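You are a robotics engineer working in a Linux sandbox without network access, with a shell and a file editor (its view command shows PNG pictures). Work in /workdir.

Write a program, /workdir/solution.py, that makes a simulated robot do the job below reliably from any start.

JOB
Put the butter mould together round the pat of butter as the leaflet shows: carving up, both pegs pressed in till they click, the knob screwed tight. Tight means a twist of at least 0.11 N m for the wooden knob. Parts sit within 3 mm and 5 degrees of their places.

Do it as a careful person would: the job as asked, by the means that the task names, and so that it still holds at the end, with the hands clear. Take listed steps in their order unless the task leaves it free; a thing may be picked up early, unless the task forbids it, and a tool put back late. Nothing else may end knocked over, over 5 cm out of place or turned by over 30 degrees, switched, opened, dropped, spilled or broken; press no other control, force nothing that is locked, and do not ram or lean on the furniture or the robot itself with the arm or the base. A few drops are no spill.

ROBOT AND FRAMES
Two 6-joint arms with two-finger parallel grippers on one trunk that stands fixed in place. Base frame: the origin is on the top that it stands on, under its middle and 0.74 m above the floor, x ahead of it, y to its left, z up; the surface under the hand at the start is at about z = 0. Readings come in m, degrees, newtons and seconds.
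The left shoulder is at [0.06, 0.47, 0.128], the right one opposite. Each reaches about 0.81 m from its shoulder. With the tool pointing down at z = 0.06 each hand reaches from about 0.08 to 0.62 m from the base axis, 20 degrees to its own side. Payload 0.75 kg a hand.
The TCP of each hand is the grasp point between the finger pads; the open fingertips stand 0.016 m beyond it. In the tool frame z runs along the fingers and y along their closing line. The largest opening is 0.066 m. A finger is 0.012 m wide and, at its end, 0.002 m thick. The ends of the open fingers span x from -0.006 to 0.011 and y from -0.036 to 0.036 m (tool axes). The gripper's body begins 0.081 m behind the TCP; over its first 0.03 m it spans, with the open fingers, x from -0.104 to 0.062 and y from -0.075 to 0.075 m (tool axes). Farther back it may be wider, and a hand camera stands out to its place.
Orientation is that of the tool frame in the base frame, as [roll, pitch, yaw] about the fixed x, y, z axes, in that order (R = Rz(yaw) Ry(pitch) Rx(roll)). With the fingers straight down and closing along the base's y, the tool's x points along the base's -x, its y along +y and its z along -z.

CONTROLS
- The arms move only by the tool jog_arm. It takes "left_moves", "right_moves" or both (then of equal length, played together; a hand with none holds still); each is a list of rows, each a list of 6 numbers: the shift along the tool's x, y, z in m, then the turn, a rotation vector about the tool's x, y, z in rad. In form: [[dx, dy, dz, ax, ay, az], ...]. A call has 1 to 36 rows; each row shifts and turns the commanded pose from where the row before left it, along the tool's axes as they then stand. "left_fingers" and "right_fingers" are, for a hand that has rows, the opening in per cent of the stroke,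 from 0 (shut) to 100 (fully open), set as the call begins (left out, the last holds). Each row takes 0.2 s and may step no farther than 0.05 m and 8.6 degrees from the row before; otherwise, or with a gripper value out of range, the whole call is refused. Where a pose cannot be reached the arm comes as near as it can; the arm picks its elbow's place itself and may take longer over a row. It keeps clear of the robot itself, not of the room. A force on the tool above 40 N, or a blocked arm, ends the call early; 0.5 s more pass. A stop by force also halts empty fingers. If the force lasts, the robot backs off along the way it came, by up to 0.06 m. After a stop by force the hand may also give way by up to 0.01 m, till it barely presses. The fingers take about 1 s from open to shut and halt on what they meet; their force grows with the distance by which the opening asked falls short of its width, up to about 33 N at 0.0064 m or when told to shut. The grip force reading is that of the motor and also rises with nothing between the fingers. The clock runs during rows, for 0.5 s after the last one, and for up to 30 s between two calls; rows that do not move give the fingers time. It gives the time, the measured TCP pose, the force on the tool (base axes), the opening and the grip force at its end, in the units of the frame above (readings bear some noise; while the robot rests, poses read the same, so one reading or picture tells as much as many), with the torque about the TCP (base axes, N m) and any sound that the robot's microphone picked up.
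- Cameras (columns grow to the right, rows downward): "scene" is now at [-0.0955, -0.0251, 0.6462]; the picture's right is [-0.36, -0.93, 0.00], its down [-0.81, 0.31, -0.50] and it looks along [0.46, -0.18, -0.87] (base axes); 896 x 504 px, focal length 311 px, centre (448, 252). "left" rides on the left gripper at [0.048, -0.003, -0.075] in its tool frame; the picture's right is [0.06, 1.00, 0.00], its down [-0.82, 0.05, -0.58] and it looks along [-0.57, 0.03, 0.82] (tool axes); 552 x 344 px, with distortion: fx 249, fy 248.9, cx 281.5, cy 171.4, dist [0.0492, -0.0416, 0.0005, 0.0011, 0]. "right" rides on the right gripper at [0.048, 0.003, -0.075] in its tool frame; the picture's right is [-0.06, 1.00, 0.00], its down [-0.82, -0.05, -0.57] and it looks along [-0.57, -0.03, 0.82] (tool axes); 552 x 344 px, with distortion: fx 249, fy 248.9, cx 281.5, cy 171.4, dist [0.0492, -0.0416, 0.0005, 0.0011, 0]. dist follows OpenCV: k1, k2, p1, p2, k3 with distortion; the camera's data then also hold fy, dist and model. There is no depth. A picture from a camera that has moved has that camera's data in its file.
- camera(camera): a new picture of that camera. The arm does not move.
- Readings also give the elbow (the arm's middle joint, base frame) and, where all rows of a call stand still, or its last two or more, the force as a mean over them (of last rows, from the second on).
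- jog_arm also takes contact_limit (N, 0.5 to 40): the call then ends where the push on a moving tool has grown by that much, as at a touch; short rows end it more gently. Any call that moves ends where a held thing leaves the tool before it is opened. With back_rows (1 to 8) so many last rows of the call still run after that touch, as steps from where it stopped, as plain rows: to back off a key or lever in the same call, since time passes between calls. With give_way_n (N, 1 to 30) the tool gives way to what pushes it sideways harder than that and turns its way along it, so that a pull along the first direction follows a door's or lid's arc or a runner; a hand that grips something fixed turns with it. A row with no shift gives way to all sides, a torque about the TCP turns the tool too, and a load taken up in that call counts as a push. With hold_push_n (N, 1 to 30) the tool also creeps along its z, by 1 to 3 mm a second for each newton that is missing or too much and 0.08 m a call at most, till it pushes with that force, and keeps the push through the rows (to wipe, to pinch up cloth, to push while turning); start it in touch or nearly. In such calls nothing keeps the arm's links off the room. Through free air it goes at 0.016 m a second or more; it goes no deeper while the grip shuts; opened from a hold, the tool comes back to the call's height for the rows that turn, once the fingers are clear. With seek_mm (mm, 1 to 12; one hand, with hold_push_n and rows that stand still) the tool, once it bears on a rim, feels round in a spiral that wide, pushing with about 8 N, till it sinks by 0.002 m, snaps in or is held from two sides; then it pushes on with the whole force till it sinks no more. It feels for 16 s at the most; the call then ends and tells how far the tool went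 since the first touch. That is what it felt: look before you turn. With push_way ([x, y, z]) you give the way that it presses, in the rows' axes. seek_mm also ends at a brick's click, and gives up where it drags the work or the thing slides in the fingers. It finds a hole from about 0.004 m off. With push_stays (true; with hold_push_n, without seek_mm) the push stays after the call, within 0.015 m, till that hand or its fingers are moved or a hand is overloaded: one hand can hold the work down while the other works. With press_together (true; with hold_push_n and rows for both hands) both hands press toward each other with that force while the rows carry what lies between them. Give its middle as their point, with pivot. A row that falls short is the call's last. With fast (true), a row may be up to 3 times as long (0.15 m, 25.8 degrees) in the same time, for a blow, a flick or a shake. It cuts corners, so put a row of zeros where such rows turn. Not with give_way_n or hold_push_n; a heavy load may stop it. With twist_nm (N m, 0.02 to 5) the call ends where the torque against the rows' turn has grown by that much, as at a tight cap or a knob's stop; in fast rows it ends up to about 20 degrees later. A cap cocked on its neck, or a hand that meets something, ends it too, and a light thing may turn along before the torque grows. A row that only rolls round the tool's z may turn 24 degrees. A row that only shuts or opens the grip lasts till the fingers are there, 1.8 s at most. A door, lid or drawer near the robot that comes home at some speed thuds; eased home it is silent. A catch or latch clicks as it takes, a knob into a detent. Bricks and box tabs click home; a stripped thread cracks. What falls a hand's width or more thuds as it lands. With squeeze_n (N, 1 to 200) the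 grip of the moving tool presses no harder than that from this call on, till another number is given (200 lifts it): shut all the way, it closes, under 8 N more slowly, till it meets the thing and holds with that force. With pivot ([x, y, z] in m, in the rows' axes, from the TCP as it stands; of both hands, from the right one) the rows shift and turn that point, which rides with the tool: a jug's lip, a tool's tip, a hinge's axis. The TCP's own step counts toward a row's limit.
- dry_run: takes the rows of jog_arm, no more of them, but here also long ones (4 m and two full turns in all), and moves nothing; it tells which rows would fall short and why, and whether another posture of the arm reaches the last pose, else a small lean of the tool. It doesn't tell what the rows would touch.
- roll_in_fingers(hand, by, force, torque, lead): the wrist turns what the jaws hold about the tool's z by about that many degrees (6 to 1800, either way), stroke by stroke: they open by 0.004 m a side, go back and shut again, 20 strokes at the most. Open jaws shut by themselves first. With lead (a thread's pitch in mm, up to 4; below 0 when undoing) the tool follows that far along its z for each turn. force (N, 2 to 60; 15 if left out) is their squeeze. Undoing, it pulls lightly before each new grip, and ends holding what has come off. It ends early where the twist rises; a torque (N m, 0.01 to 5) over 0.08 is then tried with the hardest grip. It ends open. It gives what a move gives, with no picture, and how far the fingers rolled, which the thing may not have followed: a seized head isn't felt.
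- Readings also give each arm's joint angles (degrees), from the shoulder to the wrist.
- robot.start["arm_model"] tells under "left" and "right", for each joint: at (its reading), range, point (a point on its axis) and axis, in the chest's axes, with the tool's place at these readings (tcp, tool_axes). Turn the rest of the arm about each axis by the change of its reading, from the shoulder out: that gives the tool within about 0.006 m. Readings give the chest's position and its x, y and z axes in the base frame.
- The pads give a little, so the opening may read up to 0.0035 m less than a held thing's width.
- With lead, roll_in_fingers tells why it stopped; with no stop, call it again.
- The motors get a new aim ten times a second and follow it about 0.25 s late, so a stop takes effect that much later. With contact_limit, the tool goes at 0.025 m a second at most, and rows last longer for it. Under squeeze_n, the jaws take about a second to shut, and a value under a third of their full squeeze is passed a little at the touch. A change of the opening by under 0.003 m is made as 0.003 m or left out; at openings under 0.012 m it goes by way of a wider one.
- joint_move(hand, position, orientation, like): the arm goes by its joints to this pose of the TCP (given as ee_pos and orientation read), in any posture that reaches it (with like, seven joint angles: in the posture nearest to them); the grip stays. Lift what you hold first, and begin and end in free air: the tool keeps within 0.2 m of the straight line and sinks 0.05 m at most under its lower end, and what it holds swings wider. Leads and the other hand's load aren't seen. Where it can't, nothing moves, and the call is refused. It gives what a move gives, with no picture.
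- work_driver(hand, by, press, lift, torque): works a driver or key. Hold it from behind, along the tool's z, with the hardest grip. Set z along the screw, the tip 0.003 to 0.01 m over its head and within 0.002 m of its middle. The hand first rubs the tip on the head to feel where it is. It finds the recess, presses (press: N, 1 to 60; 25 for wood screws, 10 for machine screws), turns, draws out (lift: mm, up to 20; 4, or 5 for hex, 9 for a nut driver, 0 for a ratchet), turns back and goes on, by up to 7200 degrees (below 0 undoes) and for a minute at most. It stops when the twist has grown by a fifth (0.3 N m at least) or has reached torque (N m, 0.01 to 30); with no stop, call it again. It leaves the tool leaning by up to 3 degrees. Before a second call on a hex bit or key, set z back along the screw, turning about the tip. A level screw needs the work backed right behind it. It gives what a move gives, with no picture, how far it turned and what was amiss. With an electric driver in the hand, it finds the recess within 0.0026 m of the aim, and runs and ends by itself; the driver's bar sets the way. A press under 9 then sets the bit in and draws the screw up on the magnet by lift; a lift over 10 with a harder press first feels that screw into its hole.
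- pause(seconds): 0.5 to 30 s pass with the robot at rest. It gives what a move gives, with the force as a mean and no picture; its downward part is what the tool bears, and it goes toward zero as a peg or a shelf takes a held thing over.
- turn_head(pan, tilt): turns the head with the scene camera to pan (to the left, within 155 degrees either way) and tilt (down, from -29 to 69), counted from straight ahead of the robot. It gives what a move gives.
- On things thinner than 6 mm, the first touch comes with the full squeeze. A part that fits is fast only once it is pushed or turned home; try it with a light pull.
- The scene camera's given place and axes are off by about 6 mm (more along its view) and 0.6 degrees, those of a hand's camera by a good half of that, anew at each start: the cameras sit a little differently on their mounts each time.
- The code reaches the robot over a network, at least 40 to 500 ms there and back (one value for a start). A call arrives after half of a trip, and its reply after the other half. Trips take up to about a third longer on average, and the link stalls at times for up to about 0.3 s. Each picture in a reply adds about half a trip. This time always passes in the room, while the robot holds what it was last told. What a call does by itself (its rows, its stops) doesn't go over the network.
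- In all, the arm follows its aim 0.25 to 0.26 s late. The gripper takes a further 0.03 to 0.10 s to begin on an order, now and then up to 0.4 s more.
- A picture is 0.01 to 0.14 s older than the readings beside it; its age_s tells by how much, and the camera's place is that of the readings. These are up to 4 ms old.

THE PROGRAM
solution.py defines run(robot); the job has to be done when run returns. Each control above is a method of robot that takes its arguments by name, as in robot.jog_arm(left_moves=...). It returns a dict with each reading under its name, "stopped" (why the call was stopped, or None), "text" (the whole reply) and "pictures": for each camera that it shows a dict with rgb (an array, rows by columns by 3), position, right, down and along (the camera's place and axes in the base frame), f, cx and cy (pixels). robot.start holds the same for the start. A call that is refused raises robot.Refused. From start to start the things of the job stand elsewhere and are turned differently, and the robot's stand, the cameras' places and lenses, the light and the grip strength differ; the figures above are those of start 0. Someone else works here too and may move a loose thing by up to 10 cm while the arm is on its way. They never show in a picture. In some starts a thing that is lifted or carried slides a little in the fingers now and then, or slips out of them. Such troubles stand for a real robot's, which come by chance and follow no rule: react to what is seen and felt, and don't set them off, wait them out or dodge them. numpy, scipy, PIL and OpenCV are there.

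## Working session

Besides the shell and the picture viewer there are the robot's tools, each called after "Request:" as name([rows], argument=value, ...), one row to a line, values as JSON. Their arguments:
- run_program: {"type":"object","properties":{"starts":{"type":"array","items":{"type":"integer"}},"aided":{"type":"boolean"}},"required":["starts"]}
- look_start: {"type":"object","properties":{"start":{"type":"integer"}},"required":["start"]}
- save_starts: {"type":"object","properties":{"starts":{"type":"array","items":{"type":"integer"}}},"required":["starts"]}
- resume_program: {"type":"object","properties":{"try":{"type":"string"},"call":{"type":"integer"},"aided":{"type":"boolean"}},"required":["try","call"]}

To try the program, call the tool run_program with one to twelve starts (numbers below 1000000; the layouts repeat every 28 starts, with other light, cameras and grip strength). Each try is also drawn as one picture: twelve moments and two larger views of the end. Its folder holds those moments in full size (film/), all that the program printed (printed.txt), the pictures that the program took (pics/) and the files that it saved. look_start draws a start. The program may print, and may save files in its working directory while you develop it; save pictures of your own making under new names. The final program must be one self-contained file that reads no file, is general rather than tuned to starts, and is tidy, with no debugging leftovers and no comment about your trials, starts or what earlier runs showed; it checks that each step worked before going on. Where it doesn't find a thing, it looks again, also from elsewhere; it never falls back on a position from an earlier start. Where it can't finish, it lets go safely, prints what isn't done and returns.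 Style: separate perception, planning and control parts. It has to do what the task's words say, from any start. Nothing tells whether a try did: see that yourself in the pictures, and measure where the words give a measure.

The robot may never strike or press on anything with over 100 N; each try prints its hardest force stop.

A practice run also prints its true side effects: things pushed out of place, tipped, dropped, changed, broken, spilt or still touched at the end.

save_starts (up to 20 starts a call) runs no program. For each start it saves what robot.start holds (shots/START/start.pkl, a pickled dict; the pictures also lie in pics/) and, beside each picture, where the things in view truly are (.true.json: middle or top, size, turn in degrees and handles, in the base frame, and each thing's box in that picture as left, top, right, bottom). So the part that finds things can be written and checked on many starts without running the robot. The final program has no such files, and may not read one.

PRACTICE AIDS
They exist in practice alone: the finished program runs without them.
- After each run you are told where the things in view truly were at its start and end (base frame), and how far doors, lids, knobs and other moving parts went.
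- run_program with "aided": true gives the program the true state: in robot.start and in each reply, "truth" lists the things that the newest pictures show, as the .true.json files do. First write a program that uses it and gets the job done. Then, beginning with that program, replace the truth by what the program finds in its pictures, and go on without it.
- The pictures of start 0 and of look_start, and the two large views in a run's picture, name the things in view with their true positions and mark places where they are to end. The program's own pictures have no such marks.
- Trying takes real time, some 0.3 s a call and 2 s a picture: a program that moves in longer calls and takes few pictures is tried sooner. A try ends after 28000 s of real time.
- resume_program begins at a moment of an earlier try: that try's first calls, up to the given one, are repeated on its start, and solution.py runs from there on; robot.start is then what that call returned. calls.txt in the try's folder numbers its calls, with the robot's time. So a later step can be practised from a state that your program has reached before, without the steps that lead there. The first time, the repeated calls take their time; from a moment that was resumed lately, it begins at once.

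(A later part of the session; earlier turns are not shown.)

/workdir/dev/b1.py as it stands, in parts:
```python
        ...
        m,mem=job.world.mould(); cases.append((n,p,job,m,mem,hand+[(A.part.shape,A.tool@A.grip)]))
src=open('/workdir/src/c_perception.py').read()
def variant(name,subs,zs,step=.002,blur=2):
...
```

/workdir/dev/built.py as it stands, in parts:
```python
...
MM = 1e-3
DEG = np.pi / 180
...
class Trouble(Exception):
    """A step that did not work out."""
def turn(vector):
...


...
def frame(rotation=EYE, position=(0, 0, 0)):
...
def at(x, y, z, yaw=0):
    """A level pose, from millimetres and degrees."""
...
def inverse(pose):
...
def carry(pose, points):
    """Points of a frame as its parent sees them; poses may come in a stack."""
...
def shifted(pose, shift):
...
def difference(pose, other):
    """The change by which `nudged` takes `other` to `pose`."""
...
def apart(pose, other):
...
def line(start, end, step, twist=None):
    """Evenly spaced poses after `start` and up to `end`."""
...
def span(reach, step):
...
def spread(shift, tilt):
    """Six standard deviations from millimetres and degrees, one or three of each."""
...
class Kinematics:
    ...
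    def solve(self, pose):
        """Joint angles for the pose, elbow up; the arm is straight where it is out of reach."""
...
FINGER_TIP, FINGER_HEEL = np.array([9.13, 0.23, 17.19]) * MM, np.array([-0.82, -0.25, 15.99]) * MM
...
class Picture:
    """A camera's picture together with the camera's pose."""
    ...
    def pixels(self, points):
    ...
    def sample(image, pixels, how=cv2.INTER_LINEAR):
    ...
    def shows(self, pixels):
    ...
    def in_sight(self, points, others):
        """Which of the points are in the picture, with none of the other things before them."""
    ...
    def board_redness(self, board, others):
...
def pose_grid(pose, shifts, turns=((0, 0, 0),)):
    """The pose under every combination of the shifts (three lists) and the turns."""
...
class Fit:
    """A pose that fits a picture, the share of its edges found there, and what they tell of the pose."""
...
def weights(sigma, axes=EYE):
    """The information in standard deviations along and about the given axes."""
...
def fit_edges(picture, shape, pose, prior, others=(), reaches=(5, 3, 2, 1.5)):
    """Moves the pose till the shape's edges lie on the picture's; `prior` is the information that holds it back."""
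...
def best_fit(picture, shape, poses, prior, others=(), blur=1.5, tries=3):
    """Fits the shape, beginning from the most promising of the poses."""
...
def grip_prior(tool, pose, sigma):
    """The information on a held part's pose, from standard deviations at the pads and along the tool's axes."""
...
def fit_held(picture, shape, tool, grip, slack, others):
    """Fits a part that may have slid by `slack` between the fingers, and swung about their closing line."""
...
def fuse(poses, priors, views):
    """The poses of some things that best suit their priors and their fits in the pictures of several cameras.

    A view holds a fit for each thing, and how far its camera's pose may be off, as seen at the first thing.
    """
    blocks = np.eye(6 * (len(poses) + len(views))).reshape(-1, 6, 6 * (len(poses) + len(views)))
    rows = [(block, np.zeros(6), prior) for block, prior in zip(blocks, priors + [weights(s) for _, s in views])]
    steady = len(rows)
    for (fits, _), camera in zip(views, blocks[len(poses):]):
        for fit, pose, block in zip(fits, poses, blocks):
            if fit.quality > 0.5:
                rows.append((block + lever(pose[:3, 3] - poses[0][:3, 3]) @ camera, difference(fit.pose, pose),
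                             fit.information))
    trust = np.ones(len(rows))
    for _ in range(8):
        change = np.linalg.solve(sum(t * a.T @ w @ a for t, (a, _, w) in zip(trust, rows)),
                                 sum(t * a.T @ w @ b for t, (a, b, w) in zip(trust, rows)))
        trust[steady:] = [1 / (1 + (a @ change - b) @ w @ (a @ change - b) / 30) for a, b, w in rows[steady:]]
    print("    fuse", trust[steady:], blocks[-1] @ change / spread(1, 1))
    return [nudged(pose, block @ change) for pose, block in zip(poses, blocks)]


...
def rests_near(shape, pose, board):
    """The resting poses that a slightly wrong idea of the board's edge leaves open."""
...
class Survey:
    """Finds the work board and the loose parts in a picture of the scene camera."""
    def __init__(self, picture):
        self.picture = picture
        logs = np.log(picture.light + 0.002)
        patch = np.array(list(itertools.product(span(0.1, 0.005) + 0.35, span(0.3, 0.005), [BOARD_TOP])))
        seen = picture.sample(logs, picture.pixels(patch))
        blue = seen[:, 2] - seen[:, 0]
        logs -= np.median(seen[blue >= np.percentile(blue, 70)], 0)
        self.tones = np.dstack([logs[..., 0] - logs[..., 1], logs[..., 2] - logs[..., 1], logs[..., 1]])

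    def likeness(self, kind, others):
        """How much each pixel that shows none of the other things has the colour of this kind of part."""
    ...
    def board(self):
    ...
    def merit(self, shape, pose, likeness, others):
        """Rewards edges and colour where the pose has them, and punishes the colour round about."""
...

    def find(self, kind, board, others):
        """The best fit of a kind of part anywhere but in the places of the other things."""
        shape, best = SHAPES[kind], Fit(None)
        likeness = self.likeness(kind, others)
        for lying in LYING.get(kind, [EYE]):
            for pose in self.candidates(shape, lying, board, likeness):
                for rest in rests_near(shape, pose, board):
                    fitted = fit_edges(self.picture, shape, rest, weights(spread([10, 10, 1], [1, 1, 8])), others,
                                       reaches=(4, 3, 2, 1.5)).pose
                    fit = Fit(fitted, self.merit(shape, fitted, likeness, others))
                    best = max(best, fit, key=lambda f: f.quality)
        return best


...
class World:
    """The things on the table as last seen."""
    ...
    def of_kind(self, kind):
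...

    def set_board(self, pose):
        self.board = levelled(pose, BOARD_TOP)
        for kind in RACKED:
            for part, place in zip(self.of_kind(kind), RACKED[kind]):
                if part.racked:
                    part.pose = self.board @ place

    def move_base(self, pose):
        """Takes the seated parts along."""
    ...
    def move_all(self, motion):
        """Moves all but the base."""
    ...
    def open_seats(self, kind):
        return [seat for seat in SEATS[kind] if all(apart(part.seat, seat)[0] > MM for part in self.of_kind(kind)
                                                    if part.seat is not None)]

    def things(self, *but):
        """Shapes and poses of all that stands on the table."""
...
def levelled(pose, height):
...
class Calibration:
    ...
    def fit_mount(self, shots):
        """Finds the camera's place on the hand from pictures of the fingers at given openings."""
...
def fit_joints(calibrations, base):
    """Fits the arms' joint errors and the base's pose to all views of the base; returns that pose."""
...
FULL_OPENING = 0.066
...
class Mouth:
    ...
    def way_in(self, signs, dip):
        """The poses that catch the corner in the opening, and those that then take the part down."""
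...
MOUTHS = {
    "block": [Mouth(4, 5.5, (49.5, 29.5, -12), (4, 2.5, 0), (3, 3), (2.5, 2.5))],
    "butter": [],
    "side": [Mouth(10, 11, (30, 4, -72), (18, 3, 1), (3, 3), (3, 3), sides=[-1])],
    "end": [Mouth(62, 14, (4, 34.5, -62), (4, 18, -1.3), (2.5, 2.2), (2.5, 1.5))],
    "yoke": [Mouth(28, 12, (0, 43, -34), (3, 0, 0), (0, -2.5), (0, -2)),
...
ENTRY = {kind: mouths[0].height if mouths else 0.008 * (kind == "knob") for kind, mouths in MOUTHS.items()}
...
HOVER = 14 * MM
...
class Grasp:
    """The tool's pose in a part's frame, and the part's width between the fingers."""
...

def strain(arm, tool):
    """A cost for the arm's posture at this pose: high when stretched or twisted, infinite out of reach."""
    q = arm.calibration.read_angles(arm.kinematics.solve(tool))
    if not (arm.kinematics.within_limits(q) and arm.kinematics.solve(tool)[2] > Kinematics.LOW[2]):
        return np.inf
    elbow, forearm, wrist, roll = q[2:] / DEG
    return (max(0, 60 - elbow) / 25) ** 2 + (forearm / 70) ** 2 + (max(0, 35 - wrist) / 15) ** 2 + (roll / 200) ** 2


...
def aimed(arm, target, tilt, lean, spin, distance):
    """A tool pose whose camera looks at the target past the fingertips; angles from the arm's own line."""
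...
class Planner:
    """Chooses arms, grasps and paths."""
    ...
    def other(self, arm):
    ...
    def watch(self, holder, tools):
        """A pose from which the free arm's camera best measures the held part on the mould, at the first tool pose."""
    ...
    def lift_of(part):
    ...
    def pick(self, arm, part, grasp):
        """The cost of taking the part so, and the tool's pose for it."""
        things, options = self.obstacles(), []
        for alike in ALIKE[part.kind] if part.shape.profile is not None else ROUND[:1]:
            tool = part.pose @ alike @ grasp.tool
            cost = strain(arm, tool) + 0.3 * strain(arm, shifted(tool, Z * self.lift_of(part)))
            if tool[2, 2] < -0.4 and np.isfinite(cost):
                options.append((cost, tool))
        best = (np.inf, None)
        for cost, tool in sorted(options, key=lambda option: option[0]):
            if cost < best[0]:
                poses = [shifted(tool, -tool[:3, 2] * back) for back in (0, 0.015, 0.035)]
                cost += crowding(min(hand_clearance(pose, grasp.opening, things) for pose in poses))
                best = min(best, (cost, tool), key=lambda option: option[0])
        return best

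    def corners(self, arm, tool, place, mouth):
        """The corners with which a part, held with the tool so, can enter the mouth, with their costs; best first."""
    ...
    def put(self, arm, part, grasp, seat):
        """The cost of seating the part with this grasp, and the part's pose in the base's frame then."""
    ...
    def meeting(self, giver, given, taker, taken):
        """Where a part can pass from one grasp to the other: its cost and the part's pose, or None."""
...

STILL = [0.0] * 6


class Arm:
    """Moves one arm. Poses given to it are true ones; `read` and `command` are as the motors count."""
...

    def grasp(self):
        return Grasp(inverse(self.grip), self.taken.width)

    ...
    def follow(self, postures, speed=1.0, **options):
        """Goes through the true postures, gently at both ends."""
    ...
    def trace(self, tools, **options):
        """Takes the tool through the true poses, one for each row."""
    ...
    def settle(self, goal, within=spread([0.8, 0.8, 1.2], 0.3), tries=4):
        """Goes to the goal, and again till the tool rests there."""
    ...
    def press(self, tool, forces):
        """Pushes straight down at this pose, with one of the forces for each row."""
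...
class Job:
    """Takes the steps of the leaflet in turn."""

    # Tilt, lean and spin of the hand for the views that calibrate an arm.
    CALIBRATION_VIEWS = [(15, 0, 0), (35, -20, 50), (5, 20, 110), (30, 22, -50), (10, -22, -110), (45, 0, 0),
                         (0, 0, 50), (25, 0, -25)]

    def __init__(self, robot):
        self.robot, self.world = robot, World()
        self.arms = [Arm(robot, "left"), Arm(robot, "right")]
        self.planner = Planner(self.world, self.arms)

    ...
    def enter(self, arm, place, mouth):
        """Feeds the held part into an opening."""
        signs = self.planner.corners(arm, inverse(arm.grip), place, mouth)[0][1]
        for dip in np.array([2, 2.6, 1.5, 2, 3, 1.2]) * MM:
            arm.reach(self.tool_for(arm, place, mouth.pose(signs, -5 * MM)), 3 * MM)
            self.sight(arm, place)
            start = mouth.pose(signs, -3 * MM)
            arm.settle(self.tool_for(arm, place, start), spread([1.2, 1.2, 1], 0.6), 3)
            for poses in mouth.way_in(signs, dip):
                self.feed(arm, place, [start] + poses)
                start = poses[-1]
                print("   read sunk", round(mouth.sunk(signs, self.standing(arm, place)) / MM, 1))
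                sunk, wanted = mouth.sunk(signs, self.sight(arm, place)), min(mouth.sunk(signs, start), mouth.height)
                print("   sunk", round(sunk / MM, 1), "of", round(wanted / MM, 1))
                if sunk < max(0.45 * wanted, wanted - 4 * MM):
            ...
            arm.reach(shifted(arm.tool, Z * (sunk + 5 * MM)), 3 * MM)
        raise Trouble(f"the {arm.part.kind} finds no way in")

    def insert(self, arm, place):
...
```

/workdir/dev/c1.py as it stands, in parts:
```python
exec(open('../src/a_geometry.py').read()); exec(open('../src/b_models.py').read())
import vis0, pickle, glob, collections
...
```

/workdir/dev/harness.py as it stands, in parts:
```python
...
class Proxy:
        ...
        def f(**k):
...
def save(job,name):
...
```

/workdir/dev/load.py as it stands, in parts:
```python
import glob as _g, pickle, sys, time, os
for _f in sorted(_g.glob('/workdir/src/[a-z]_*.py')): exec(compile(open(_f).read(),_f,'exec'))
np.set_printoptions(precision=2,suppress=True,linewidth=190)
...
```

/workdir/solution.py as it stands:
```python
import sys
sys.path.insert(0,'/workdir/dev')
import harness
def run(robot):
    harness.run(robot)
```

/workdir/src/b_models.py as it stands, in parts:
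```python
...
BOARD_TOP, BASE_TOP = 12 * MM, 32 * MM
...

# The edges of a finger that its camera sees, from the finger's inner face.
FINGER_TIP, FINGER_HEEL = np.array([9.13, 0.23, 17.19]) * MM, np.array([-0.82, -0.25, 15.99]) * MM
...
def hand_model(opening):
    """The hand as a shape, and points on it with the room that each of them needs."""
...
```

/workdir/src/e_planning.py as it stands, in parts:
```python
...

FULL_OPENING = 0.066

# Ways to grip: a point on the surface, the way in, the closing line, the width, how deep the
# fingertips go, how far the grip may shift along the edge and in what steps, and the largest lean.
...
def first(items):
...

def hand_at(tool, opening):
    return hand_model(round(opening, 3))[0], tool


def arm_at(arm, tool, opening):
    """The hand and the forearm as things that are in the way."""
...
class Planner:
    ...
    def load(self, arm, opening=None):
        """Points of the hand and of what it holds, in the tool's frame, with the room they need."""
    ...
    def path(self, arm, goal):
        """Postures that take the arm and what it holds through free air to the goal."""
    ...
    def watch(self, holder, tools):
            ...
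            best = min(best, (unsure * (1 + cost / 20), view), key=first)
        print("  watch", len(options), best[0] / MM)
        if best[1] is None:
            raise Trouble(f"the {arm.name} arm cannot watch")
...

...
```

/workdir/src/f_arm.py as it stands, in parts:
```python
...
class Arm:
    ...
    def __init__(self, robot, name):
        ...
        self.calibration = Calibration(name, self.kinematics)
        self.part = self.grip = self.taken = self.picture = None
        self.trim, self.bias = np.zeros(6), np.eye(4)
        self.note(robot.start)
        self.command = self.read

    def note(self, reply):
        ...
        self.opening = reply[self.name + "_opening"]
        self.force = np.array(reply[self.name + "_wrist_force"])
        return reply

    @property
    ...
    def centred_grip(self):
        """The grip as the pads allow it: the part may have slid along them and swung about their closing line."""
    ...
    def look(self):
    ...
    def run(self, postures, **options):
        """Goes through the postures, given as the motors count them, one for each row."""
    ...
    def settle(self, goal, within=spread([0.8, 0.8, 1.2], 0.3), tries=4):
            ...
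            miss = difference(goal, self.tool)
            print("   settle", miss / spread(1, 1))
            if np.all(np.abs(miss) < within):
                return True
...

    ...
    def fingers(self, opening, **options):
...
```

```bash
cd /workdir && cp -r src src_old && cd src && git mv 2>/dev/null; mv g_job.py /workdir/dev/old_job.py; mv f_arm.py g_arm.py; mv e_planning.py f_planning.py
python - <<'E'
import re
def sub(fn,a,b,n=1):
    s=open(fn).read(); assert s.count(a)>=1,(fn,a); open(fn,'w').write(s.replace(a,b,n))
sub('c_perception.py','''    print("    fuse", trust[steady:], blocks[-1] @ change / spread(1, 1))\n''','''    dbg("fuse", trust[steady:], blocks[-1] @ change / spread(1, 1))\n''')
sub('f_planning.py','''        print("  watch", len(options), best[0] / MM)\n''','''        dbg("watch", len(options), best[0] / MM)\n''')
sub('g_arm.py','''            print("   settle", miss / spread(1, 1))\n''','''            dbg("settle", miss / spread(1, 1))\n''')
sub('f_planning.py','''def hand_at(tool, opening):
    return hand_model(round(opening, 3))[0], tool


''','')
sub('f_planning.py','''FULL_OPENING = 0.066

''','')
sub('b_models.py','''# The edges of a finger that''','''FULL_OPENING = 0.066

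# The edges of a finger that''')
open('b_models.py','a').write('''

def hand_at(tool, opening):
    return hand_model(round(opening, 3))[0], tool
''')
sub('c_perception.py','''        seen = picture.sample(logs, picture.pixels(patch))
''','''        seen = picture.sample(logs, picture.pixels(patch)[picture.shows(picture.pixels(patch))])
''')
sub('c_perception.py','''                for rest in rests_near(shape, pose, board):
                    fitted = fit_edges(self.picture, shape, rest, weights(spread([10, 10, 1], [1, 1, 8])), others,
                                       reaches=(4, 3, 2, 1.5)).pose
                    fit = Fit(fitted, self.merit(shape, fitted, likeness, others))
                    best = max(best, fit, key=lambda f: f.quality)
        return best
''','''                for rest in rests_near(shape, pose, board):
                    best = max(best, self.near(shape, rest, likeness, others), key=lambda fit: fit.quality)
        return best
''')
sub('c_perception.py','''    def find(self, kind, board, others):''','''    def near(self, shape, pose, likeness, others):
        prior = weights(spread([10, 10, 1], [1, 1, 8]))
        pose = fit_edges(self.picture, shape, pose, prior, others, reaches=(4, 3, 2, 1.5)).pose
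        return Fit(pose, self.merit(shape, pose, likeness, others))

    def find(self, kind, board, others):''')
sub('g_arm.py','''        self.part = self.grip = self.taken = self.picture = None
''','''        self.part = self.grip = self.taken = self.picture = None
        self.heard = set()
''')
sub('g_arm.py','''        self.force = np.array(reply[self.name + "_wrist_force"])
''','''        self.force = np.array(reply[self.name + "_wrist_force"])
        self.heard.add(reply.get("heard"))
''')
E
cat > e_observer.py <<'E'


class Observer:
    """Keeps the world up to date from the cameras' pictures."""

    # The least merit of a part found in a survey, and the least quality of a fit that is believed.
    FOUND, SEEN = 0.6, 0.55

    def __init__(self, world, arms):
        self.world, self.arms = world, arms

    def hands(self, looker):
        """The other hand and what it holds, as things that hide others from an arm's camera."""
        return [thing for arm in self.arms if arm is not looker for thing in
                [hand_at(arm.tool, arm.opening)] + ([(arm.part.shape, arm.tool @ arm.grip)] if arm.part else [])]

    # ---- the whole table

    def scene(self, data):
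        """A survey of the scene camera's picture, with the camera's pose set right by the work board."""
        picture = Picture(data)
        survey = Survey(picture)
        seen = survey.board().pose
        if self.world.board is None:
            self.world.set_board(seen)
        picture.pose = self.world.board @ inverse(seen) @ picture.pose
        return survey

    def take_stock(self, survey):
        """Confirms where the loose parts lie, and looks for those that are not there."""
        world, doubted = self.world, []
        for part in world.loose():
            if part.pose is not None:
                others = world.things(part)
                core = carry(part.pose, part.shape.core)
                fit = survey.near(part.shape, part.pose, survey.likeness(part.kind, others), others)
                dbg("confirm", part.kind, fit.quality, difference(fit.pose, part.pose) / spread(1, 1))
                if survey.picture.in_sight(core, others).mean() < 0.5:
                    continue
                if fit.quality > self.FOUND and apart(fit.pose, part.pose)[0] < 6 * MM:
                    continue
            doubted.append(part)
        for part in doubted:
            part.pose = None
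        for part in doubted:
            fit = survey.find(part.kind, world.board, world.things())
            dbg("find", part.kind, fit.quality, fit.pose is not None and difference(fit.pose, np.eye(4)) / spread(1, 1))
            if fit.quality > self.FOUND:
                part.pose = fit.pose

    def calibration_view(self, arm, surveyed):
        """Looks at the base and learns from it how the arm's readings are off."""
        world, calibration = self.world, arm.calibration
        picture = arm.look()
        grid = pose_grid(world.base.pose, [span(0.048, 0.004)] * 2 + [span(0.012, 0.012)],
                         np.outer(span(9 * DEG, 3 * DEG), Z))
        fit = best_fit(picture, world.base.shape, grid, weights(spread(20, 5)), world.things(world.base), 3, 5)
        dbg("calibrate", arm.name, fit.quality, difference(fit.pose, world.base.pose) / spread(1, 1))
        if fit.quality > 0.5:
            calibration.board_redness = picture.board_redness(world.board, world.things())
            calibration.views.append((arm.read, inverse(picture.pose) @ fit.pose))
            world.base.pose = fit_joints([each.calibration for each in self.arms], surveyed)

    # ---- one part

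    def spot(self, arm, part, reach, least, guesses=None):
        """Measures a part that should lie within `reach` of where it was last seen."""
        picture, fits, step = arm.look(), [], max(1.5 * MM, reach / 8)
        twist = [0] if part.shape.profile is not None else span(reach / MM * 0.5 * DEG, step / MM * DEG)
        others = self.world.things(part) + [thing for thing in self.hands(arm) if thing[0] is not part.shape]
        for guess in guesses or [part.pose]:
            grid = pose_grid(guess, [span(reach, step)] * 2 + [span(4 * MM * bool(part.holder), 2 * MM)],
                             np.outer(twist, Z))
            fits.append(best_fit(picture, part.shape, grid, weights(spread([8, 8, 3], [1.5, 1.5, 6])), others,
                                 step / MM))
        fit = max(fits, key=lambda f: f.quality)
        dbg("spot", part.kind, fit.quality, fit.count, difference(fit.pose, part.pose) / spread(1, 1))
        if fit.quality < least:
            raise Trouble(f"the {part.kind} is not where it was")
        part.pose = fit.pose

    def in_hand(self, arm, slack=3 * MM):
        """Measures how the held part sits in the fingers."""
        picture = arm.look()
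        fit = fit_held(picture, arm.part.shape, arm.tool, arm.centred_grip(), slack,
                       self.world.things() + self.hands(arm))
        dbg("held", fit.quality, fit.count, difference(inverse(arm.tool) @ fit.pose, arm.grip) / spread(1, 1))
        if fit.quality > self.SEEN:
            arm.grip = inverse(arm.tool) @ fit.pose

    # ---- a part and the mould

    def fit_mould(self, picture, others):
        mould, members = self.world.mould()
        grid = pose_grid(self.world.base.pose, [span(8 * MM, 2 * MM)] * 2 + [span(3 * MM, 3 * MM)],
                         np.outer(span(2 * DEG, DEG), Z))
        return best_fit(picture, mould, grid, weights(spread([5, 5, 3], [1, 1, 2])),
                        self.world.things(*members) + others, 2)

    def combine(self, part, pose, prior, fits):
        """Moves the base to where both hands' cameras see it, and returns the part's pose then.

        `fits` holds the mould's and the part's fit for each camera, that of the working hand first.
        """
        dbg("fits", *[f"{fit.quality:.2f}/{fit.count}" for pair in fits for fit in pair])
        for name, pair in zip(("mould", part.kind), zip(*fits)):
            if max(fit.quality for fit in pair) < self.SEEN:
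                raise Trouble(f"the {name} is not to be seen where it should be")
        base, pose = fuse([levelled(self.world.base.pose, BASE_TOP), pose],
                          [weights(spread([5, 5, 2], [0.7, 0.7, 2])), prior],
                          list(zip(fits, (spread(0.01, 0.01), spread(3, 0.7)))))
        dbg("base", difference(base, self.world.base.pose) / spread(1, 1))
        self.world.move_base(base)
        return pose

    def sight(self, arm, watcher, slack=3 * MM):
        """Measures the held part against the mould."""
        part, pictures, fits = arm.part, [arm.look(), watcher.look()], []
        tool, grip = arm.tool, arm.centred_grip()
        for picture, hand in zip(pictures, ([], [hand_at(tool, arm.opening)])):
            fits.append([self.fit_mould(picture, hand + [(part.shape, tool @ grip)]),
                         fit_held(picture, part.shape, tool, grip, slack + 2 * MM * len(hand),
                                  self.world.things() + hand)])
        prior = grip_prior(tool, tool @ grip, spread([4, 0.5, 4], [0.7, 6, 0.7]))
        grip = inverse(tool) @ self.combine(part, tool @ grip, prior, fits)
        dbg("grip", difference(grip, arm.grip) / spread(1, 1))
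        arm.grip = grip

    def inspect(self, arm, watcher, part, place):
        """Measures a part that has been let go at a place in the mould."""
        world, fits = self.world, []
        for looker in (arm, watcher):
            picture, hands = looker.look(), self.hands(looker)
            mould = self.fit_mould(picture, hands + [(part.shape, world.base.pose @ place)])
            base = mould.pose if mould.quality > self.SEEN else world.base.pose
            grid = pose_grid(base @ place, [span(3 * MM, 1.5 * MM)] * 2 + [span(6 * MM, 1.5 * MM) + 3 * MM])
            fits.append([mould, best_fit(picture, part.shape, grid, weights(spread([2, 2, 3], 2)),
                                         world.things(part) + hands)])
        part.pose = self.combine(part, world.base.pose @ place, weights(spread([2, 2, 4], 2)), fits)
E
python - <<'E'
def sub(fn,a,b,n=1):
    s=open(fn).read(); assert s.count(a)>=1,(fn,a); open(fn,'w').write(s.replace(a,b,n))
sub('d_world.py','''    def set_board(self, pose):''','''    def loose(self):
        """The parts that lie about by themselves."""
        return [part for part in self.parts if part.seat is None and part.holder is None and not part.racked]

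    def set_board(self, pose):''')
E
cat > /workdir/dev/build.py <<'E'
import glob,sys,re
src=''.join(open(f).read() for f in sorted(glob.glob('/workdir/src/[a-z]_*.py')))
DBG='''
QUIET=[False]
def dbg(*a):
    if not QUIET[0]: print("   ",*[round(float(x),2) if isinstance(x,(float,np.floating)) else x for x in a])
'''
open('/workdir/dev/built.py','w').write(src+DBG)
final=re.sub(r'(?m)^ *dbg\(.*\n','',src)
compile(src,'built','exec'); compile(final,'final','exec'); open('/workdir/dev/final.py','w').write(final)
if len(sys.argv)>1 and sys.argv[1]=='final': open('/workdir/solution.py','w').write(final)
else: open('/workdir/solution.py','w').write("import sys\nsys.path.insert(0,'/workdir/dev')\nimport harness\ndef run(robot):\n    harness.run(robot)\n")
E
cd /workdir && sed -i '2a def dbg(*a): print("   ",*[round(float(x),2) if isinstance(x,(float,np.floating)) else x for x in a])' dev/load.py; python - <<'E'
import pickle
st,L=pickle.load(open('/workdir/runs/036_start28/log.pkl','rb'))
for l in L:
    if l[3].get('heard'): print(l[0],repr(l[3]['heard']),l[3]['text'][-400:])
print(L[-1][3].keys(), L[3][3].keys(), repr(L[3][3].get('heard')))
E
```

```text
369 'snap' 1]
right_moment: [0.11, -0.08, 0.03]
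right_opening: 0.0
right_grasp_force: 19.7
right_joint angles: [57.3, 10.2, 0.0, 96.3, -11.1, 67.5, 46.2]
right_elbow: [0.1201, -0.3761, 0.4129]
right joints allow a turn about the tool's z of: [130.0, -220.0]
chest position: [-0.0001, 0.0001, 0.1282]
chest axes: [[1.0, 0.0, 0.0001], [0.0, 1.0, 0.0], [-0.0001, 0.0, 1.0]]
head pan, tilt: [-0.1, 58.1]
heard: snap
dict_keys(['stopped', 'text', 'taken', 'pictures']) dict_keys(['stopped', 'text', 'taken', 'pictures']) None
```

```bash
cd /workdir && for r in 031 032 033 034 035; do echo == $r; grep -v settle runs/${r}_start28/printed.txt | cut -c1-200 | tail -22; done
```

```text
== 031
inf
Traceback (most recent call last):
  File "/workdir/dev/harness.py", line 37, in run
    try: exp.main(job)
         ~~~~~~~~^^^^^
  File "/workdir/dev/exp.py", line 16, in main
    print(best[0]); job.go(a,best[1]); a.look()
                    ~~~~~~^^^^^^^^^^^
  File "/workdir/dev/built.py", line 1461, in go
    arm.follow(self.planner.path(arm, goal), **options)
               ~~~~~~~~~~~~~~~~~^^^^^^^^^^^
  File "/workdir/dev/built.py", line 1144, in path
    start, end = arm.kinematics.solve(arm.tool), arm.kinematics.solve(goal)
                                                 ~~~~~~~~~~~~~~~~~~~~^^^^^^
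  File "/workdir/dev/built.py", line 167, in solve
    wrist = pose[:3, 3] - pose[:3, 2] * self.HAND - self.shoulder
            ~~~~^^^^^^^
TypeError: 'NoneType' object is not subscriptable
[ck end call 369 t=808 real 1 robot 1]
== 032
3.2845814142476035
3.230797238849912
[ck end call 373 t=822 real 6 robot 5]
== 033
 [ 0.    0.    1.  ]]
  fits 0.55/302 0.76/91 0.64/573 0.83/88
    fuse [0.69 0.88 0.93 0.92] [ 1.01  3.13  3.57  0.6  -1.04  0.68]
  base [ 0.6  -1.21 -1.14 -0.24  0.79 -0.52] grip [-0.34 -0.04  0.76  0.15  0.48 -0.02]
  stands [-1.14 -0.47 57.68 -0.51 -0.56  0.57]
  fits 0.61/288 0.77/92 0.57/446 0.86/89
    fuse [0.73 0.81 0.83 0.84] [-0.09 -7.11 -4.36 -0.39  1.6   0.09]
  base [ 3.03  0.2  -0.29  0.41 -1.86  0.43] grip [ 1.57  0.05 -2.58  0.08 -3.02 -0.02]
  stands [-1.68 -3.25 61.42  1.27 -1.06  0.15]
(0, 0) before [ 4.37 -0.41  6.96  2.06  0.33] after [ 1.85 -1.7  -3.35 -2.48  0.76] F [-2.5 -1.9 21.3]
Traceback (most recent call last):
  File "/workdir/dev/harness.py", line 37, in run
    try: exp.main(job)
         ~~~~~~~~^^^^^
  File "/workdir/dev/exp.py", line 16, in main
  File "/workdir/dev/peck.py", line 5, in quiet
    with contextlib.redirect_stdout(io.StringIO()): return f(*a)
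                                                           ~^^^^
built.Trouble: something is in the way of the right arm
[ck end call 369 t=817 real 32 robot 30]
== 034
place [-0.5  -0.87]
[ 0.35 -0.09 69.47  0.07 -0.17]
  fits 0.80/480 0.80/88 0.89/569 0.91/64
    fuse [1. 1. 1. 1.] [0.96 0.01 0.98 0.49 0.01 0.09]
  base [ 0.04  0.68 -0.34  0.1  -0.07  0.07] grip [-0.09  0.07  0.28  0.6  -0.12 -0.13]
  stands [ 0.31  0.85 55.85 -0.11 -0.38  0.13]
[ 0.1  -1.15 46.85  0.58 -0.69]
[ck p12 call 346 t=775 real 22 robot 19]
(0, 0) before [-0.17 -1.26  1.99 -0.19 -1.3 ] after [ 0.08 -0.57 -3.83 -0.39 -0.05] F [2.  1.3 1.8]
(1, 0) before [0.5  0.54 2.89 0.51 0.45] after [ 1.5  -2.08 -3.54  1.39 -1.64] F [ 0.  -1.9  0.3]
(-1, 0) before [-1.28  0.44  3.48 -1.09  0.25] after [ 0.34 -1.13 -3.62 -0.27 -0.66] F [-0.9 -1.3 -1.4]
(0, 1) before [0.2  0.5  2.89 0.01 0.54] after [ 1.27 -0.96 -3.72  0.81 -0.45] F [1.2 1.1 2.9]
(0, -1) before [-0.08 -1.    2.98 -0.08 -1.08] after [ 0.75 -1.71 -3.72  0.32 -1.36] F [0.4 1.5 0.2]
(2, 0) before [ 2.09 -0.35  4.3   2.1  -0.45] after [ 1.84 -1.23 -4.12  1.82 -1.13] F [-0.6 -0.8  0.6]
(-2, 0) before [-1.12  1.25  3.2  -1.28  1.14] after [ 0.15 -3.49 -1.38 -0.15 -2.37] F [1.3 2.6 6.1]
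(0, 2) before [-0.34  0.73  1.95 -0.2   0.85] after [ 0.57 -0.15 -1.22  0.09  0.37] F [4.8 4.8 6.2]
(0, -2) before [-0.25 -1.64  2.97 -0.09 -1.68] after [ 1.01 -4.49 -1.78  0.77 -3.57] F [1.6 1.2 2.6]
(0, 0) before [-0.73  0.17  2.55 -0.4   0.16] after [ 0.3  -2.45 -1.69  0.07 -1.54] F [-1.7 -4.4  0.3]
[ck pin call 383 t=845 real 108 robot 105]
[ck end call 384 t=846 real 109 robot 106]
== 035
[-1.25  0.1   2.96 -0.89 -0.05]
-6 [ 0.31 -1.74 -5.44  0.01 -1.17] F [3.9 4.8 3.3]
-9 [ 0.61 -1.9  -7.04  0.11 -1.19] F [1.6 1.2 0.7]
-12 [ 1.01 -2.55 -7.33  0.31 -1.72] F [-0.7 -0.8  2.2]
-15 [ 1.71 -3.36 -8.61  0.6  -2.27] F [ 0.3 -0.9  6.3]
peg 0.74 60 [ 1.71  1.46  0.84 -0.    0.23 -0.  ]
peg 0.84 59 [ 1.53  1.38  0.87 -0.07  0.11 -0.  ]
[ck free call 359 t=796 real 15 robot 14]
[ck end call 359 t=796 real 15 robot 14]
```

```bash
cd /workdir/src && python - <<'E'
def sub(fn,a,b,n=1):
    s=open(fn).read(); assert s.count(a)>=1,(fn,a); open(fn,'w').write(s.replace(a,b,n))
sub('g_arm.py','self.heard = set()','self.heard = ""')
sub('g_arm.py','self.heard.add(reply.get("heard"))','self.heard += reply.get("heard") or ""')
sub('g_arm.py','''    def grasp(self):''','''    def holds(self):
        """Whether the fingers stand as far apart as the part that they were shut on is wide."""
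        return self.part is not None and -4.5 * MM < self.opening - self.taken.width < 2.5 * MM

    def grasp(self):''')
sub('f_planning.py','''def strain(arm, tool):''','''def backed(tool, distance):
    return shifted(tool, -tool[:3, 2] * distance)


def strain(arm, tool):''')
sub('f_planning.py','''poses = [shifted(tool, -tool[:3, 2] * back) for back in (0, 0.015, 0.035)]''','''poses = [backed(tool, back) for back in (0, 0.015, 0.035)]''')
E
cat > h_job.py <<'E'


class Mover:
    """Moves the arms about, takes parts, passes them on and lets them go."""

    def __init__(self, world, arms, observer, planner):
        self.world, self.arms, self.observer, self.planner = world, arms, observer, planner

    def go(self, arm, goal, **options):
        arm.follow(self.planner.path(arm, goal), **options)

    def park(self, arm):
        goal = frame(np.diag([-1.0, 1, -1]), [0.3, arm.kinematics.shoulder[1], 0.27])
        if self.world.board is None:
            arm.follow(np.linspace(arm.kinematics.solve(arm.tool), arm.kinematics.solve(goal), 10))
        elif apart(arm.tool, goal)[0] > 0.03:
            self.go(arm, goal)

    def aim(self, arm, part, grasp):
        tool = self.planner.pick(arm, part, grasp)[1]
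        if tool is None:
            raise Trouble(f"the {part.kind} cannot be gripped as planned")
        return tool

    def shut(self, arm, part, grasp, tool):
        """Shuts the fingers on the part; `tool` is the pose that they were sent to."""
        arm.part, arm.grip = part, inverse(arm.tool) @ part.pose
        arm.taken = Grasp(inverse(part.pose) @ tool, grasp.width)
        arm.fingers(0, squeeze_n=BUTTER_SQUEEZE if part.kind == "butter" else 200)
        dbg("shut", arm.opening / MM, "miss", difference(inverse(arm.grip), arm.taken.tool) / spread(1, 1))
        if not arm.holds():
            arm.part = None
            arm.fingers(grasp.opening)
            raise Trouble(f"the fingers did not close on the {part.kind} as they should")
        part.holder = arm

    def fetch(self, arm, part, grasp):
        """Takes a part from where it lies and lifts it clear."""
        self.go(arm, self.planner.view(arm, part.pose[:3, 3], self.aim(arm, part, grasp)), opening=grasp.opening)
        guesses = None if part.racked else rests_near(part.shape, part.pose, self.world.board)
        self.observer.spot(arm, part, 16 * MM, 0.4, guesses)
        self.go(arm, backed(self.aim(arm, part, grasp), 0.035))
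        for back in (0.012, 0):
            self.observer.spot(arm, part, 6 * MM, 0.5)
            tool = self.aim(arm, part, grasp)
            arm.settle(backed(tool, back), spread([1, 1, 2] if back else [0.8, 0.8, 1.2], 0.5), 3)
        self.shut(arm, part, grasp, tool)
        arm.reach(shifted(arm.tool, Z * (self.planner.lift_of(part, part.pose) + 0.01)))
        part.racked = False
        if not arm.holds():
            raise Trouble(f"the {part.kind} did not stay in the fingers")
        self.observer.in_hand(arm)

    def let_go(self, arm):
        part = arm.part
        arm.trace([arm.tool])
        part.pose = arm.tool @ arm.grip
        arm.fingers(arm.taken.release)
        part.holder = None if part.holder is arm else part.holder
        arm.part = None
        arm.reach(backed(arm.tool, 0.035))

    def hand_over(self, giver, taker, grasp):
        part = giver.part
        pose = self.planner.meeting(giver, giver.grasp(), taker, grasp)[1]
        if pose is None:
            raise Trouble(f"the {part.kind} cannot be passed on")
        self.go(giver, pose @ inverse(giver.grip))
        self.observer.in_hand(giver, 8 * MM)
        part.pose = giver.tool @ giver.grip
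        self.go(taker, backed(part.pose @ grasp.tool, 0.06), opening=grasp.opening + 6 * MM)
        for reach, back in ((12 * MM, 0.025), (5 * MM, 0)):
            self.observer.spot(taker, part, reach, 0.45)
            taker.settle(backed(part.pose @ grasp.tool, back), spread(1.2, 0.5), 3)
        self.shut(taker, part, grasp, part.pose @ grasp.tool)
        self.let_go(giver)
        if not taker.holds():
            raise Trouble(f"the {part.kind} did not stay in the fingers")
        self.park(giver)
        self.observer.in_hand(taker, 6 * MM)

    def put_down(self, arm, stop):
        """Stands the held part on the table."""
        if arm.part.shape.profile is not None:
            stop = self.planner.pick(arm, arm.part, arm.grasp(), stop)[1] @ arm.grip
        self.go(arm, shifted(stop, Z * 0.025) @ inverse(arm.grip))
        self.observer.in_hand(arm, 8 * MM)
        arm.reach(shifted(stop, -Z * 2 * MM) @ inverse(arm.grip), 3 * MM)
        dbg("put down", difference(arm.tool @ arm.grip, stop) / spread(1, 1))
        self.let_go(arm)


class Fitter:
    """Brings a held part into its place in the mould. Places are poses in the base's frame."""

    def __init__(self, world, observer, planner, mover):
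        self.world, self.observer, self.planner, self.mover = world, observer, planner, mover

    def standing(self, arm, place):
        """The held part's pose in its place's frame."""
        return inverse(self.world.base.pose @ place) @ arm.tool @ arm.grip

    def tool_for(self, arm, place, pose):
        return self.world.base.pose @ place @ pose @ inverse(arm.grip)

    def sight(self, arm, place, slack=3 * MM):
        if not arm.holds():
            raise Trouble(f"the {arm.part.kind} did not stay in the fingers")
        self.observer.sight(arm, self.planner.other(arm), slack)
        dbg("stands", difference(self.standing(arm, place), np.eye(4)) / spread(1, 1))
        return self.standing(arm, place)

    def hover(self, arm, seat):
        """Brings the held part over its seat and the free arm's camera to it; returns the part's place."""
        planner, part = self.planner, arm.part
        place = planner.put(arm, part, arm.grasp(), seat)[1]
        if place is None:
            raise Trouble(f"the {part.kind} cannot be put in as it is held")
        poses = [frame(position=Z * ENTRY[part.kind]), np.eye(4)]
        for mouth in MOUTHS[part.kind][:1]:
            poses[:0] = [mouth.pose(planner.corners(arm, inverse(arm.grip), place, mouth)[0][1], 0)]
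        tools = [self.tool_for(arm, place, pose) for pose in poses]
        self.mover.go(arm, shifted(tools[0], Z * HOVER))
        self.mover.go(planner.other(arm), planner.watch(arm, tools), opening=FULL_OPENING)
        self.sight(arm, place, 12 * MM)
        return place

    def feed(self, arm, place, poses, step=1.5):
        """Takes the held part slowly through poses in its place's frame."""
        tools = [self.tool_for(arm, place, pose) for pose in poses]
        arm.trace([tool for a, b in zip(tools, tools[1:]) for tool in line(a, b, step * MM, 1.5 * DEG)])

    def enter(self, arm, place, mouth):
        """Feeds the held part into an opening, corner first."""
        signs = self.planner.corners(arm, inverse(arm.grip), place, mouth)[0][1]
        for dip in np.array([2, 2.6, 1.5, 2, 3, 1.2]) * MM:
            arm.reach(self.tool_for(arm, place, mouth.pose(signs, -5 * MM)), 3 * MM)
            self.sight(arm, place)
            start = mouth.pose(signs, -3 * MM)
            arm.settle(self.tool_for(arm, place, start), spread([1.2, 1.2, 1], 0.6), 3)
            for poses in mouth.way_in(signs, dip):
                self.feed(arm, place, [start] + poses)
                start = poses[-1]
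                dbg("read sunk", mouth.sunk(signs, self.standing(arm, place)) / MM)
                sunk, wanted = mouth.sunk(signs, self.sight(arm, place)), min(mouth.sunk(signs, start), mouth.height)
                dbg("sunk", sunk / MM, "of", wanted / MM)
                if sunk < max(0.45 * wanted, wanted - 4 * MM):
                    break
            else:
                return
            arm.reach(shifted(arm.tool, Z * (sunk + 5 * MM)), 3 * MM)
        raise Trouble(f"the {arm.part.kind} finds no way in")

    def lay_on(self, arm, place):
        """Lowers the held part squarely on to its place."""
        arm.reach(self.tool_for(arm, place, at(0, 0, 5)), 3 * MM)
        self.sight(arm, place)
        arm.settle(self.tool_for(arm, place, at(0, 0, 3)), spread([0.6, 0.6, 1.2], 0.5))
        self.feed(arm, place, [at(0, 0, 3), at(0, 0, -2)], 1)

    def drop_into(self, arm, place, rim, depth, lift):
        """Feeds the held peg straight into a hole; heights are over its place, in millimetres."""
        for x, y in [(0, 0), (0, 0), (1, 0), (-1, 0), (0, 1), (0, -1), (1, 1), (-1, -1)]:
            arm.reach(self.tool_for(arm, place, at(0, 0, rim + lift)), 3 * MM)
            self.sight(arm, place, 5 * MM)
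            arm.settle(self.tool_for(arm, place, at(x, y, rim + 3.5)), spread([0.7, 0.7, 1.5], 0.5), 3)
            self.feed(arm, place, [at(x, y, rim + 3.5), at(x, y, rim - depth)])
            height = self.standing(arm, place)[2, 3] / MM
            dbg("peg", (x, y), difference(self.standing(arm, place), np.eye(4)) / spread(1, 1), arm.force)
            if height < rim - 0.45 * depth:
                return
        raise Trouble("the peg finds no way in")

    def press_home(self, arm, place):
        """Pushes on the peg's head with the shut fingertips till it clicks."""
        rotation, top = arm.tool[:3, :3], (self.world.base.pose @ place)[:3, 3]
        tips = np.array([FINGER_TIP, FINGER_HEEL]) * [1, 0, 1] @ rotation.T
        head = frame(rotation, top - np.average(tips, 0, np.exp((tips[:, 2].min() - tips[:, 2]) / (1.5 * MM))))
        arm.reach(shifted(head, Z * 0.025))
        arm.fingers(0)
        arm.settle(shifted(head, Z * 8 * MM), spread([1, 1, 1.5], 0.5))
        arm.reach(shifted(head, Z * 3.5 * MM), 2 * MM)
        for force in range(9, 31, 3):
            arm.press(shifted(head, Z * 3.5 * MM), [force - 4.5, force - 3, force - 1.5, force][2 * (force > 9):])
            dbg("press", force, arm.force, difference(arm.tool, head) / spread(1, 1), arm.heard)
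            if arm.clicked():
                break
        arm.reach(shifted(head, Z * 0.03))

    def check(self, arm, part, place):
        """Makes sure that a part that has been let go sits in its place."""
        self.observer.inspect(arm, self.planner.other(arm), part, place)
        miss = difference(inverse(self.world.base.pose @ place) @ part.pose, np.eye(4))
        dbg("SEATED", part.kind, miss / spread(1, 1))
        part.seat = inverse(self.world.base.pose) @ part.pose if part.kind in ("butter", "plate") else place
        part.pose = self.world.base.pose @ part.seat

    def fit(self, arm, seat):
        part = arm.part
        place = self.hover(arm, seat)
        arm.heard = ""
        for mouth in MOUTHS[part.kind]:
            self.enter(arm, place, mouth)
        if part.kind == "end":
            arm.reach(self.tool_for(arm, place, at(0, 0, -2)), 3 * MM)
        elif part.kind == "butter":
            self.lay_on(arm, place)
        elif part.kind == "peg":
            self.drop_into(arm, place, 81, 8, 6)
            self.drop_into(arm, place, 13, 10, 32)
        self.mover.let_go(arm)
        if part.kind == "peg" and not arm.clicked():
            self.press_home(arm, place)
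        self.check(arm, part, place)


class Job:
    """Takes the steps of the leaflet in turn."""

    # Tilt, lean and spin of the hand for the views that calibrate an arm.
    CALIBRATION_VIEWS = [(15, 0, 0), (35, -20, 50), (5, 20, 110), (30, 22, -50), (10, -22, -110), (45, 0, 0),
                         (0, 0, 50), (25, 0, -25)]

    def __init__(self, robot):
        self.robot, self.world = robot, World()
        self.arms = [Arm(robot, "left"), Arm(robot, "right")]
        self.observer, self.planner = Observer(self.world, self.arms), Planner(self.world, self.arms)
        self.mover = Mover(self.world, self.arms, self.observer, self.planner)
        self.fitter = Fitter(self.world, self.observer, self.planner, self.mover)

    def survey(self):
        """Looks over the table, from other places too as long as a part is missing."""
        for arm in self.arms:
            self.mover.park(arm)
        for pan in (0, 25, -25):
            self.robot.turn_head(pan=pan, tilt=58)
            self.observer.take_stock(self.observer.scene(self.robot.camera(camera="scene")["pictures"]["scene"]))
            if all(part.pose is not None for part in self.world.parts):
                return

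    def calibrate(self):
        world, start = self.world, self.robot.start
        surveyed = world.base.pose = levelled(world.base.pose, BASE_TOP)
        for arm in self.arms:
            arm.calibration.fit_mount([(start["pictures"][arm.name], start[arm.name + "_opening"])])
            for view in self.CALIBRATION_VIEWS:
                goal = aimed(arm, world.base.pose[:3, 3], *view, 0.26)
                if strain(arm, goal) < 6 and len(arm.calibration.views) < 6:
                    self.mover.go(arm, goal)
                    self.observer.calibration_view(arm, surveyed)
            self.mover.park(arm)
        world.move_all(world.base.pose @ inverse(surveyed))

    def take(self, kind):
        """Gets a part into the hand that will seat it; returns that arm and the seat."""
        while True:
            self.survey()
            parts = [part for part in self.world.of_kind(kind) if part.seat is None and part.pose is not None]
            route = self.planner.route(parts, self.world.open_seats(kind))
            dbg("ROUTE", kind, route.cost, [(a.name, g.tool[2, 2].round(2)) for a, g in route.holds], route.stop is not None)
            arm, grasp = route.holds[0]
            self.mover.fetch(arm, route.part, grasp)
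            for taker, grasp in route.holds[1:]:
                self.mover.hand_over(arm, taker, grasp)
                arm = taker
            if route.stop is None:
                return arm, route.seat
            self.mover.put_down(arm, route.stop)

    def step(self, kind):
        self.fitter.fit(*self.take(kind))
E
python - <<'E'
def sub(fn,a,b,n=1):
    s=open(fn).read(); assert s.count(a)>=1,(fn,a); open(fn,'w').write(s.replace(a,b,n))
sub('g_arm.py','''    def grasp(self):''','''    def clicked(self):
        return "snap" in self.heard or "click" in self.heard

    def grasp(self):''')
sub('g_arm.py','''STILL = [0.0] * 6
''','''BUTTER_SQUEEZE = 4.5
''')
sub('d_world.py','''all(apart(part.seat, seat)[0] > MM for''','''all(apart(part.seat, seat)[0] > 0.02 for''')
E
cd /workdir && cat > dev/exp.py <<'E'
from built import *
import built,harness,time,pickle
from harness import save
S=spread(1,1)
RESUME=None
def main(job):
    job.survey(); job.calibrate(); save(job,'cal')
    for k in ('block','butter','side','side2','end','end2','yoke','yoke2','peg','peg2','plate'):
        print('=====',k); job.step(k.rstrip('2')); save(job,k)
    job.take('knob'); save(job,'knob')
E
python dev/build.py
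```

```text
(no output)
```

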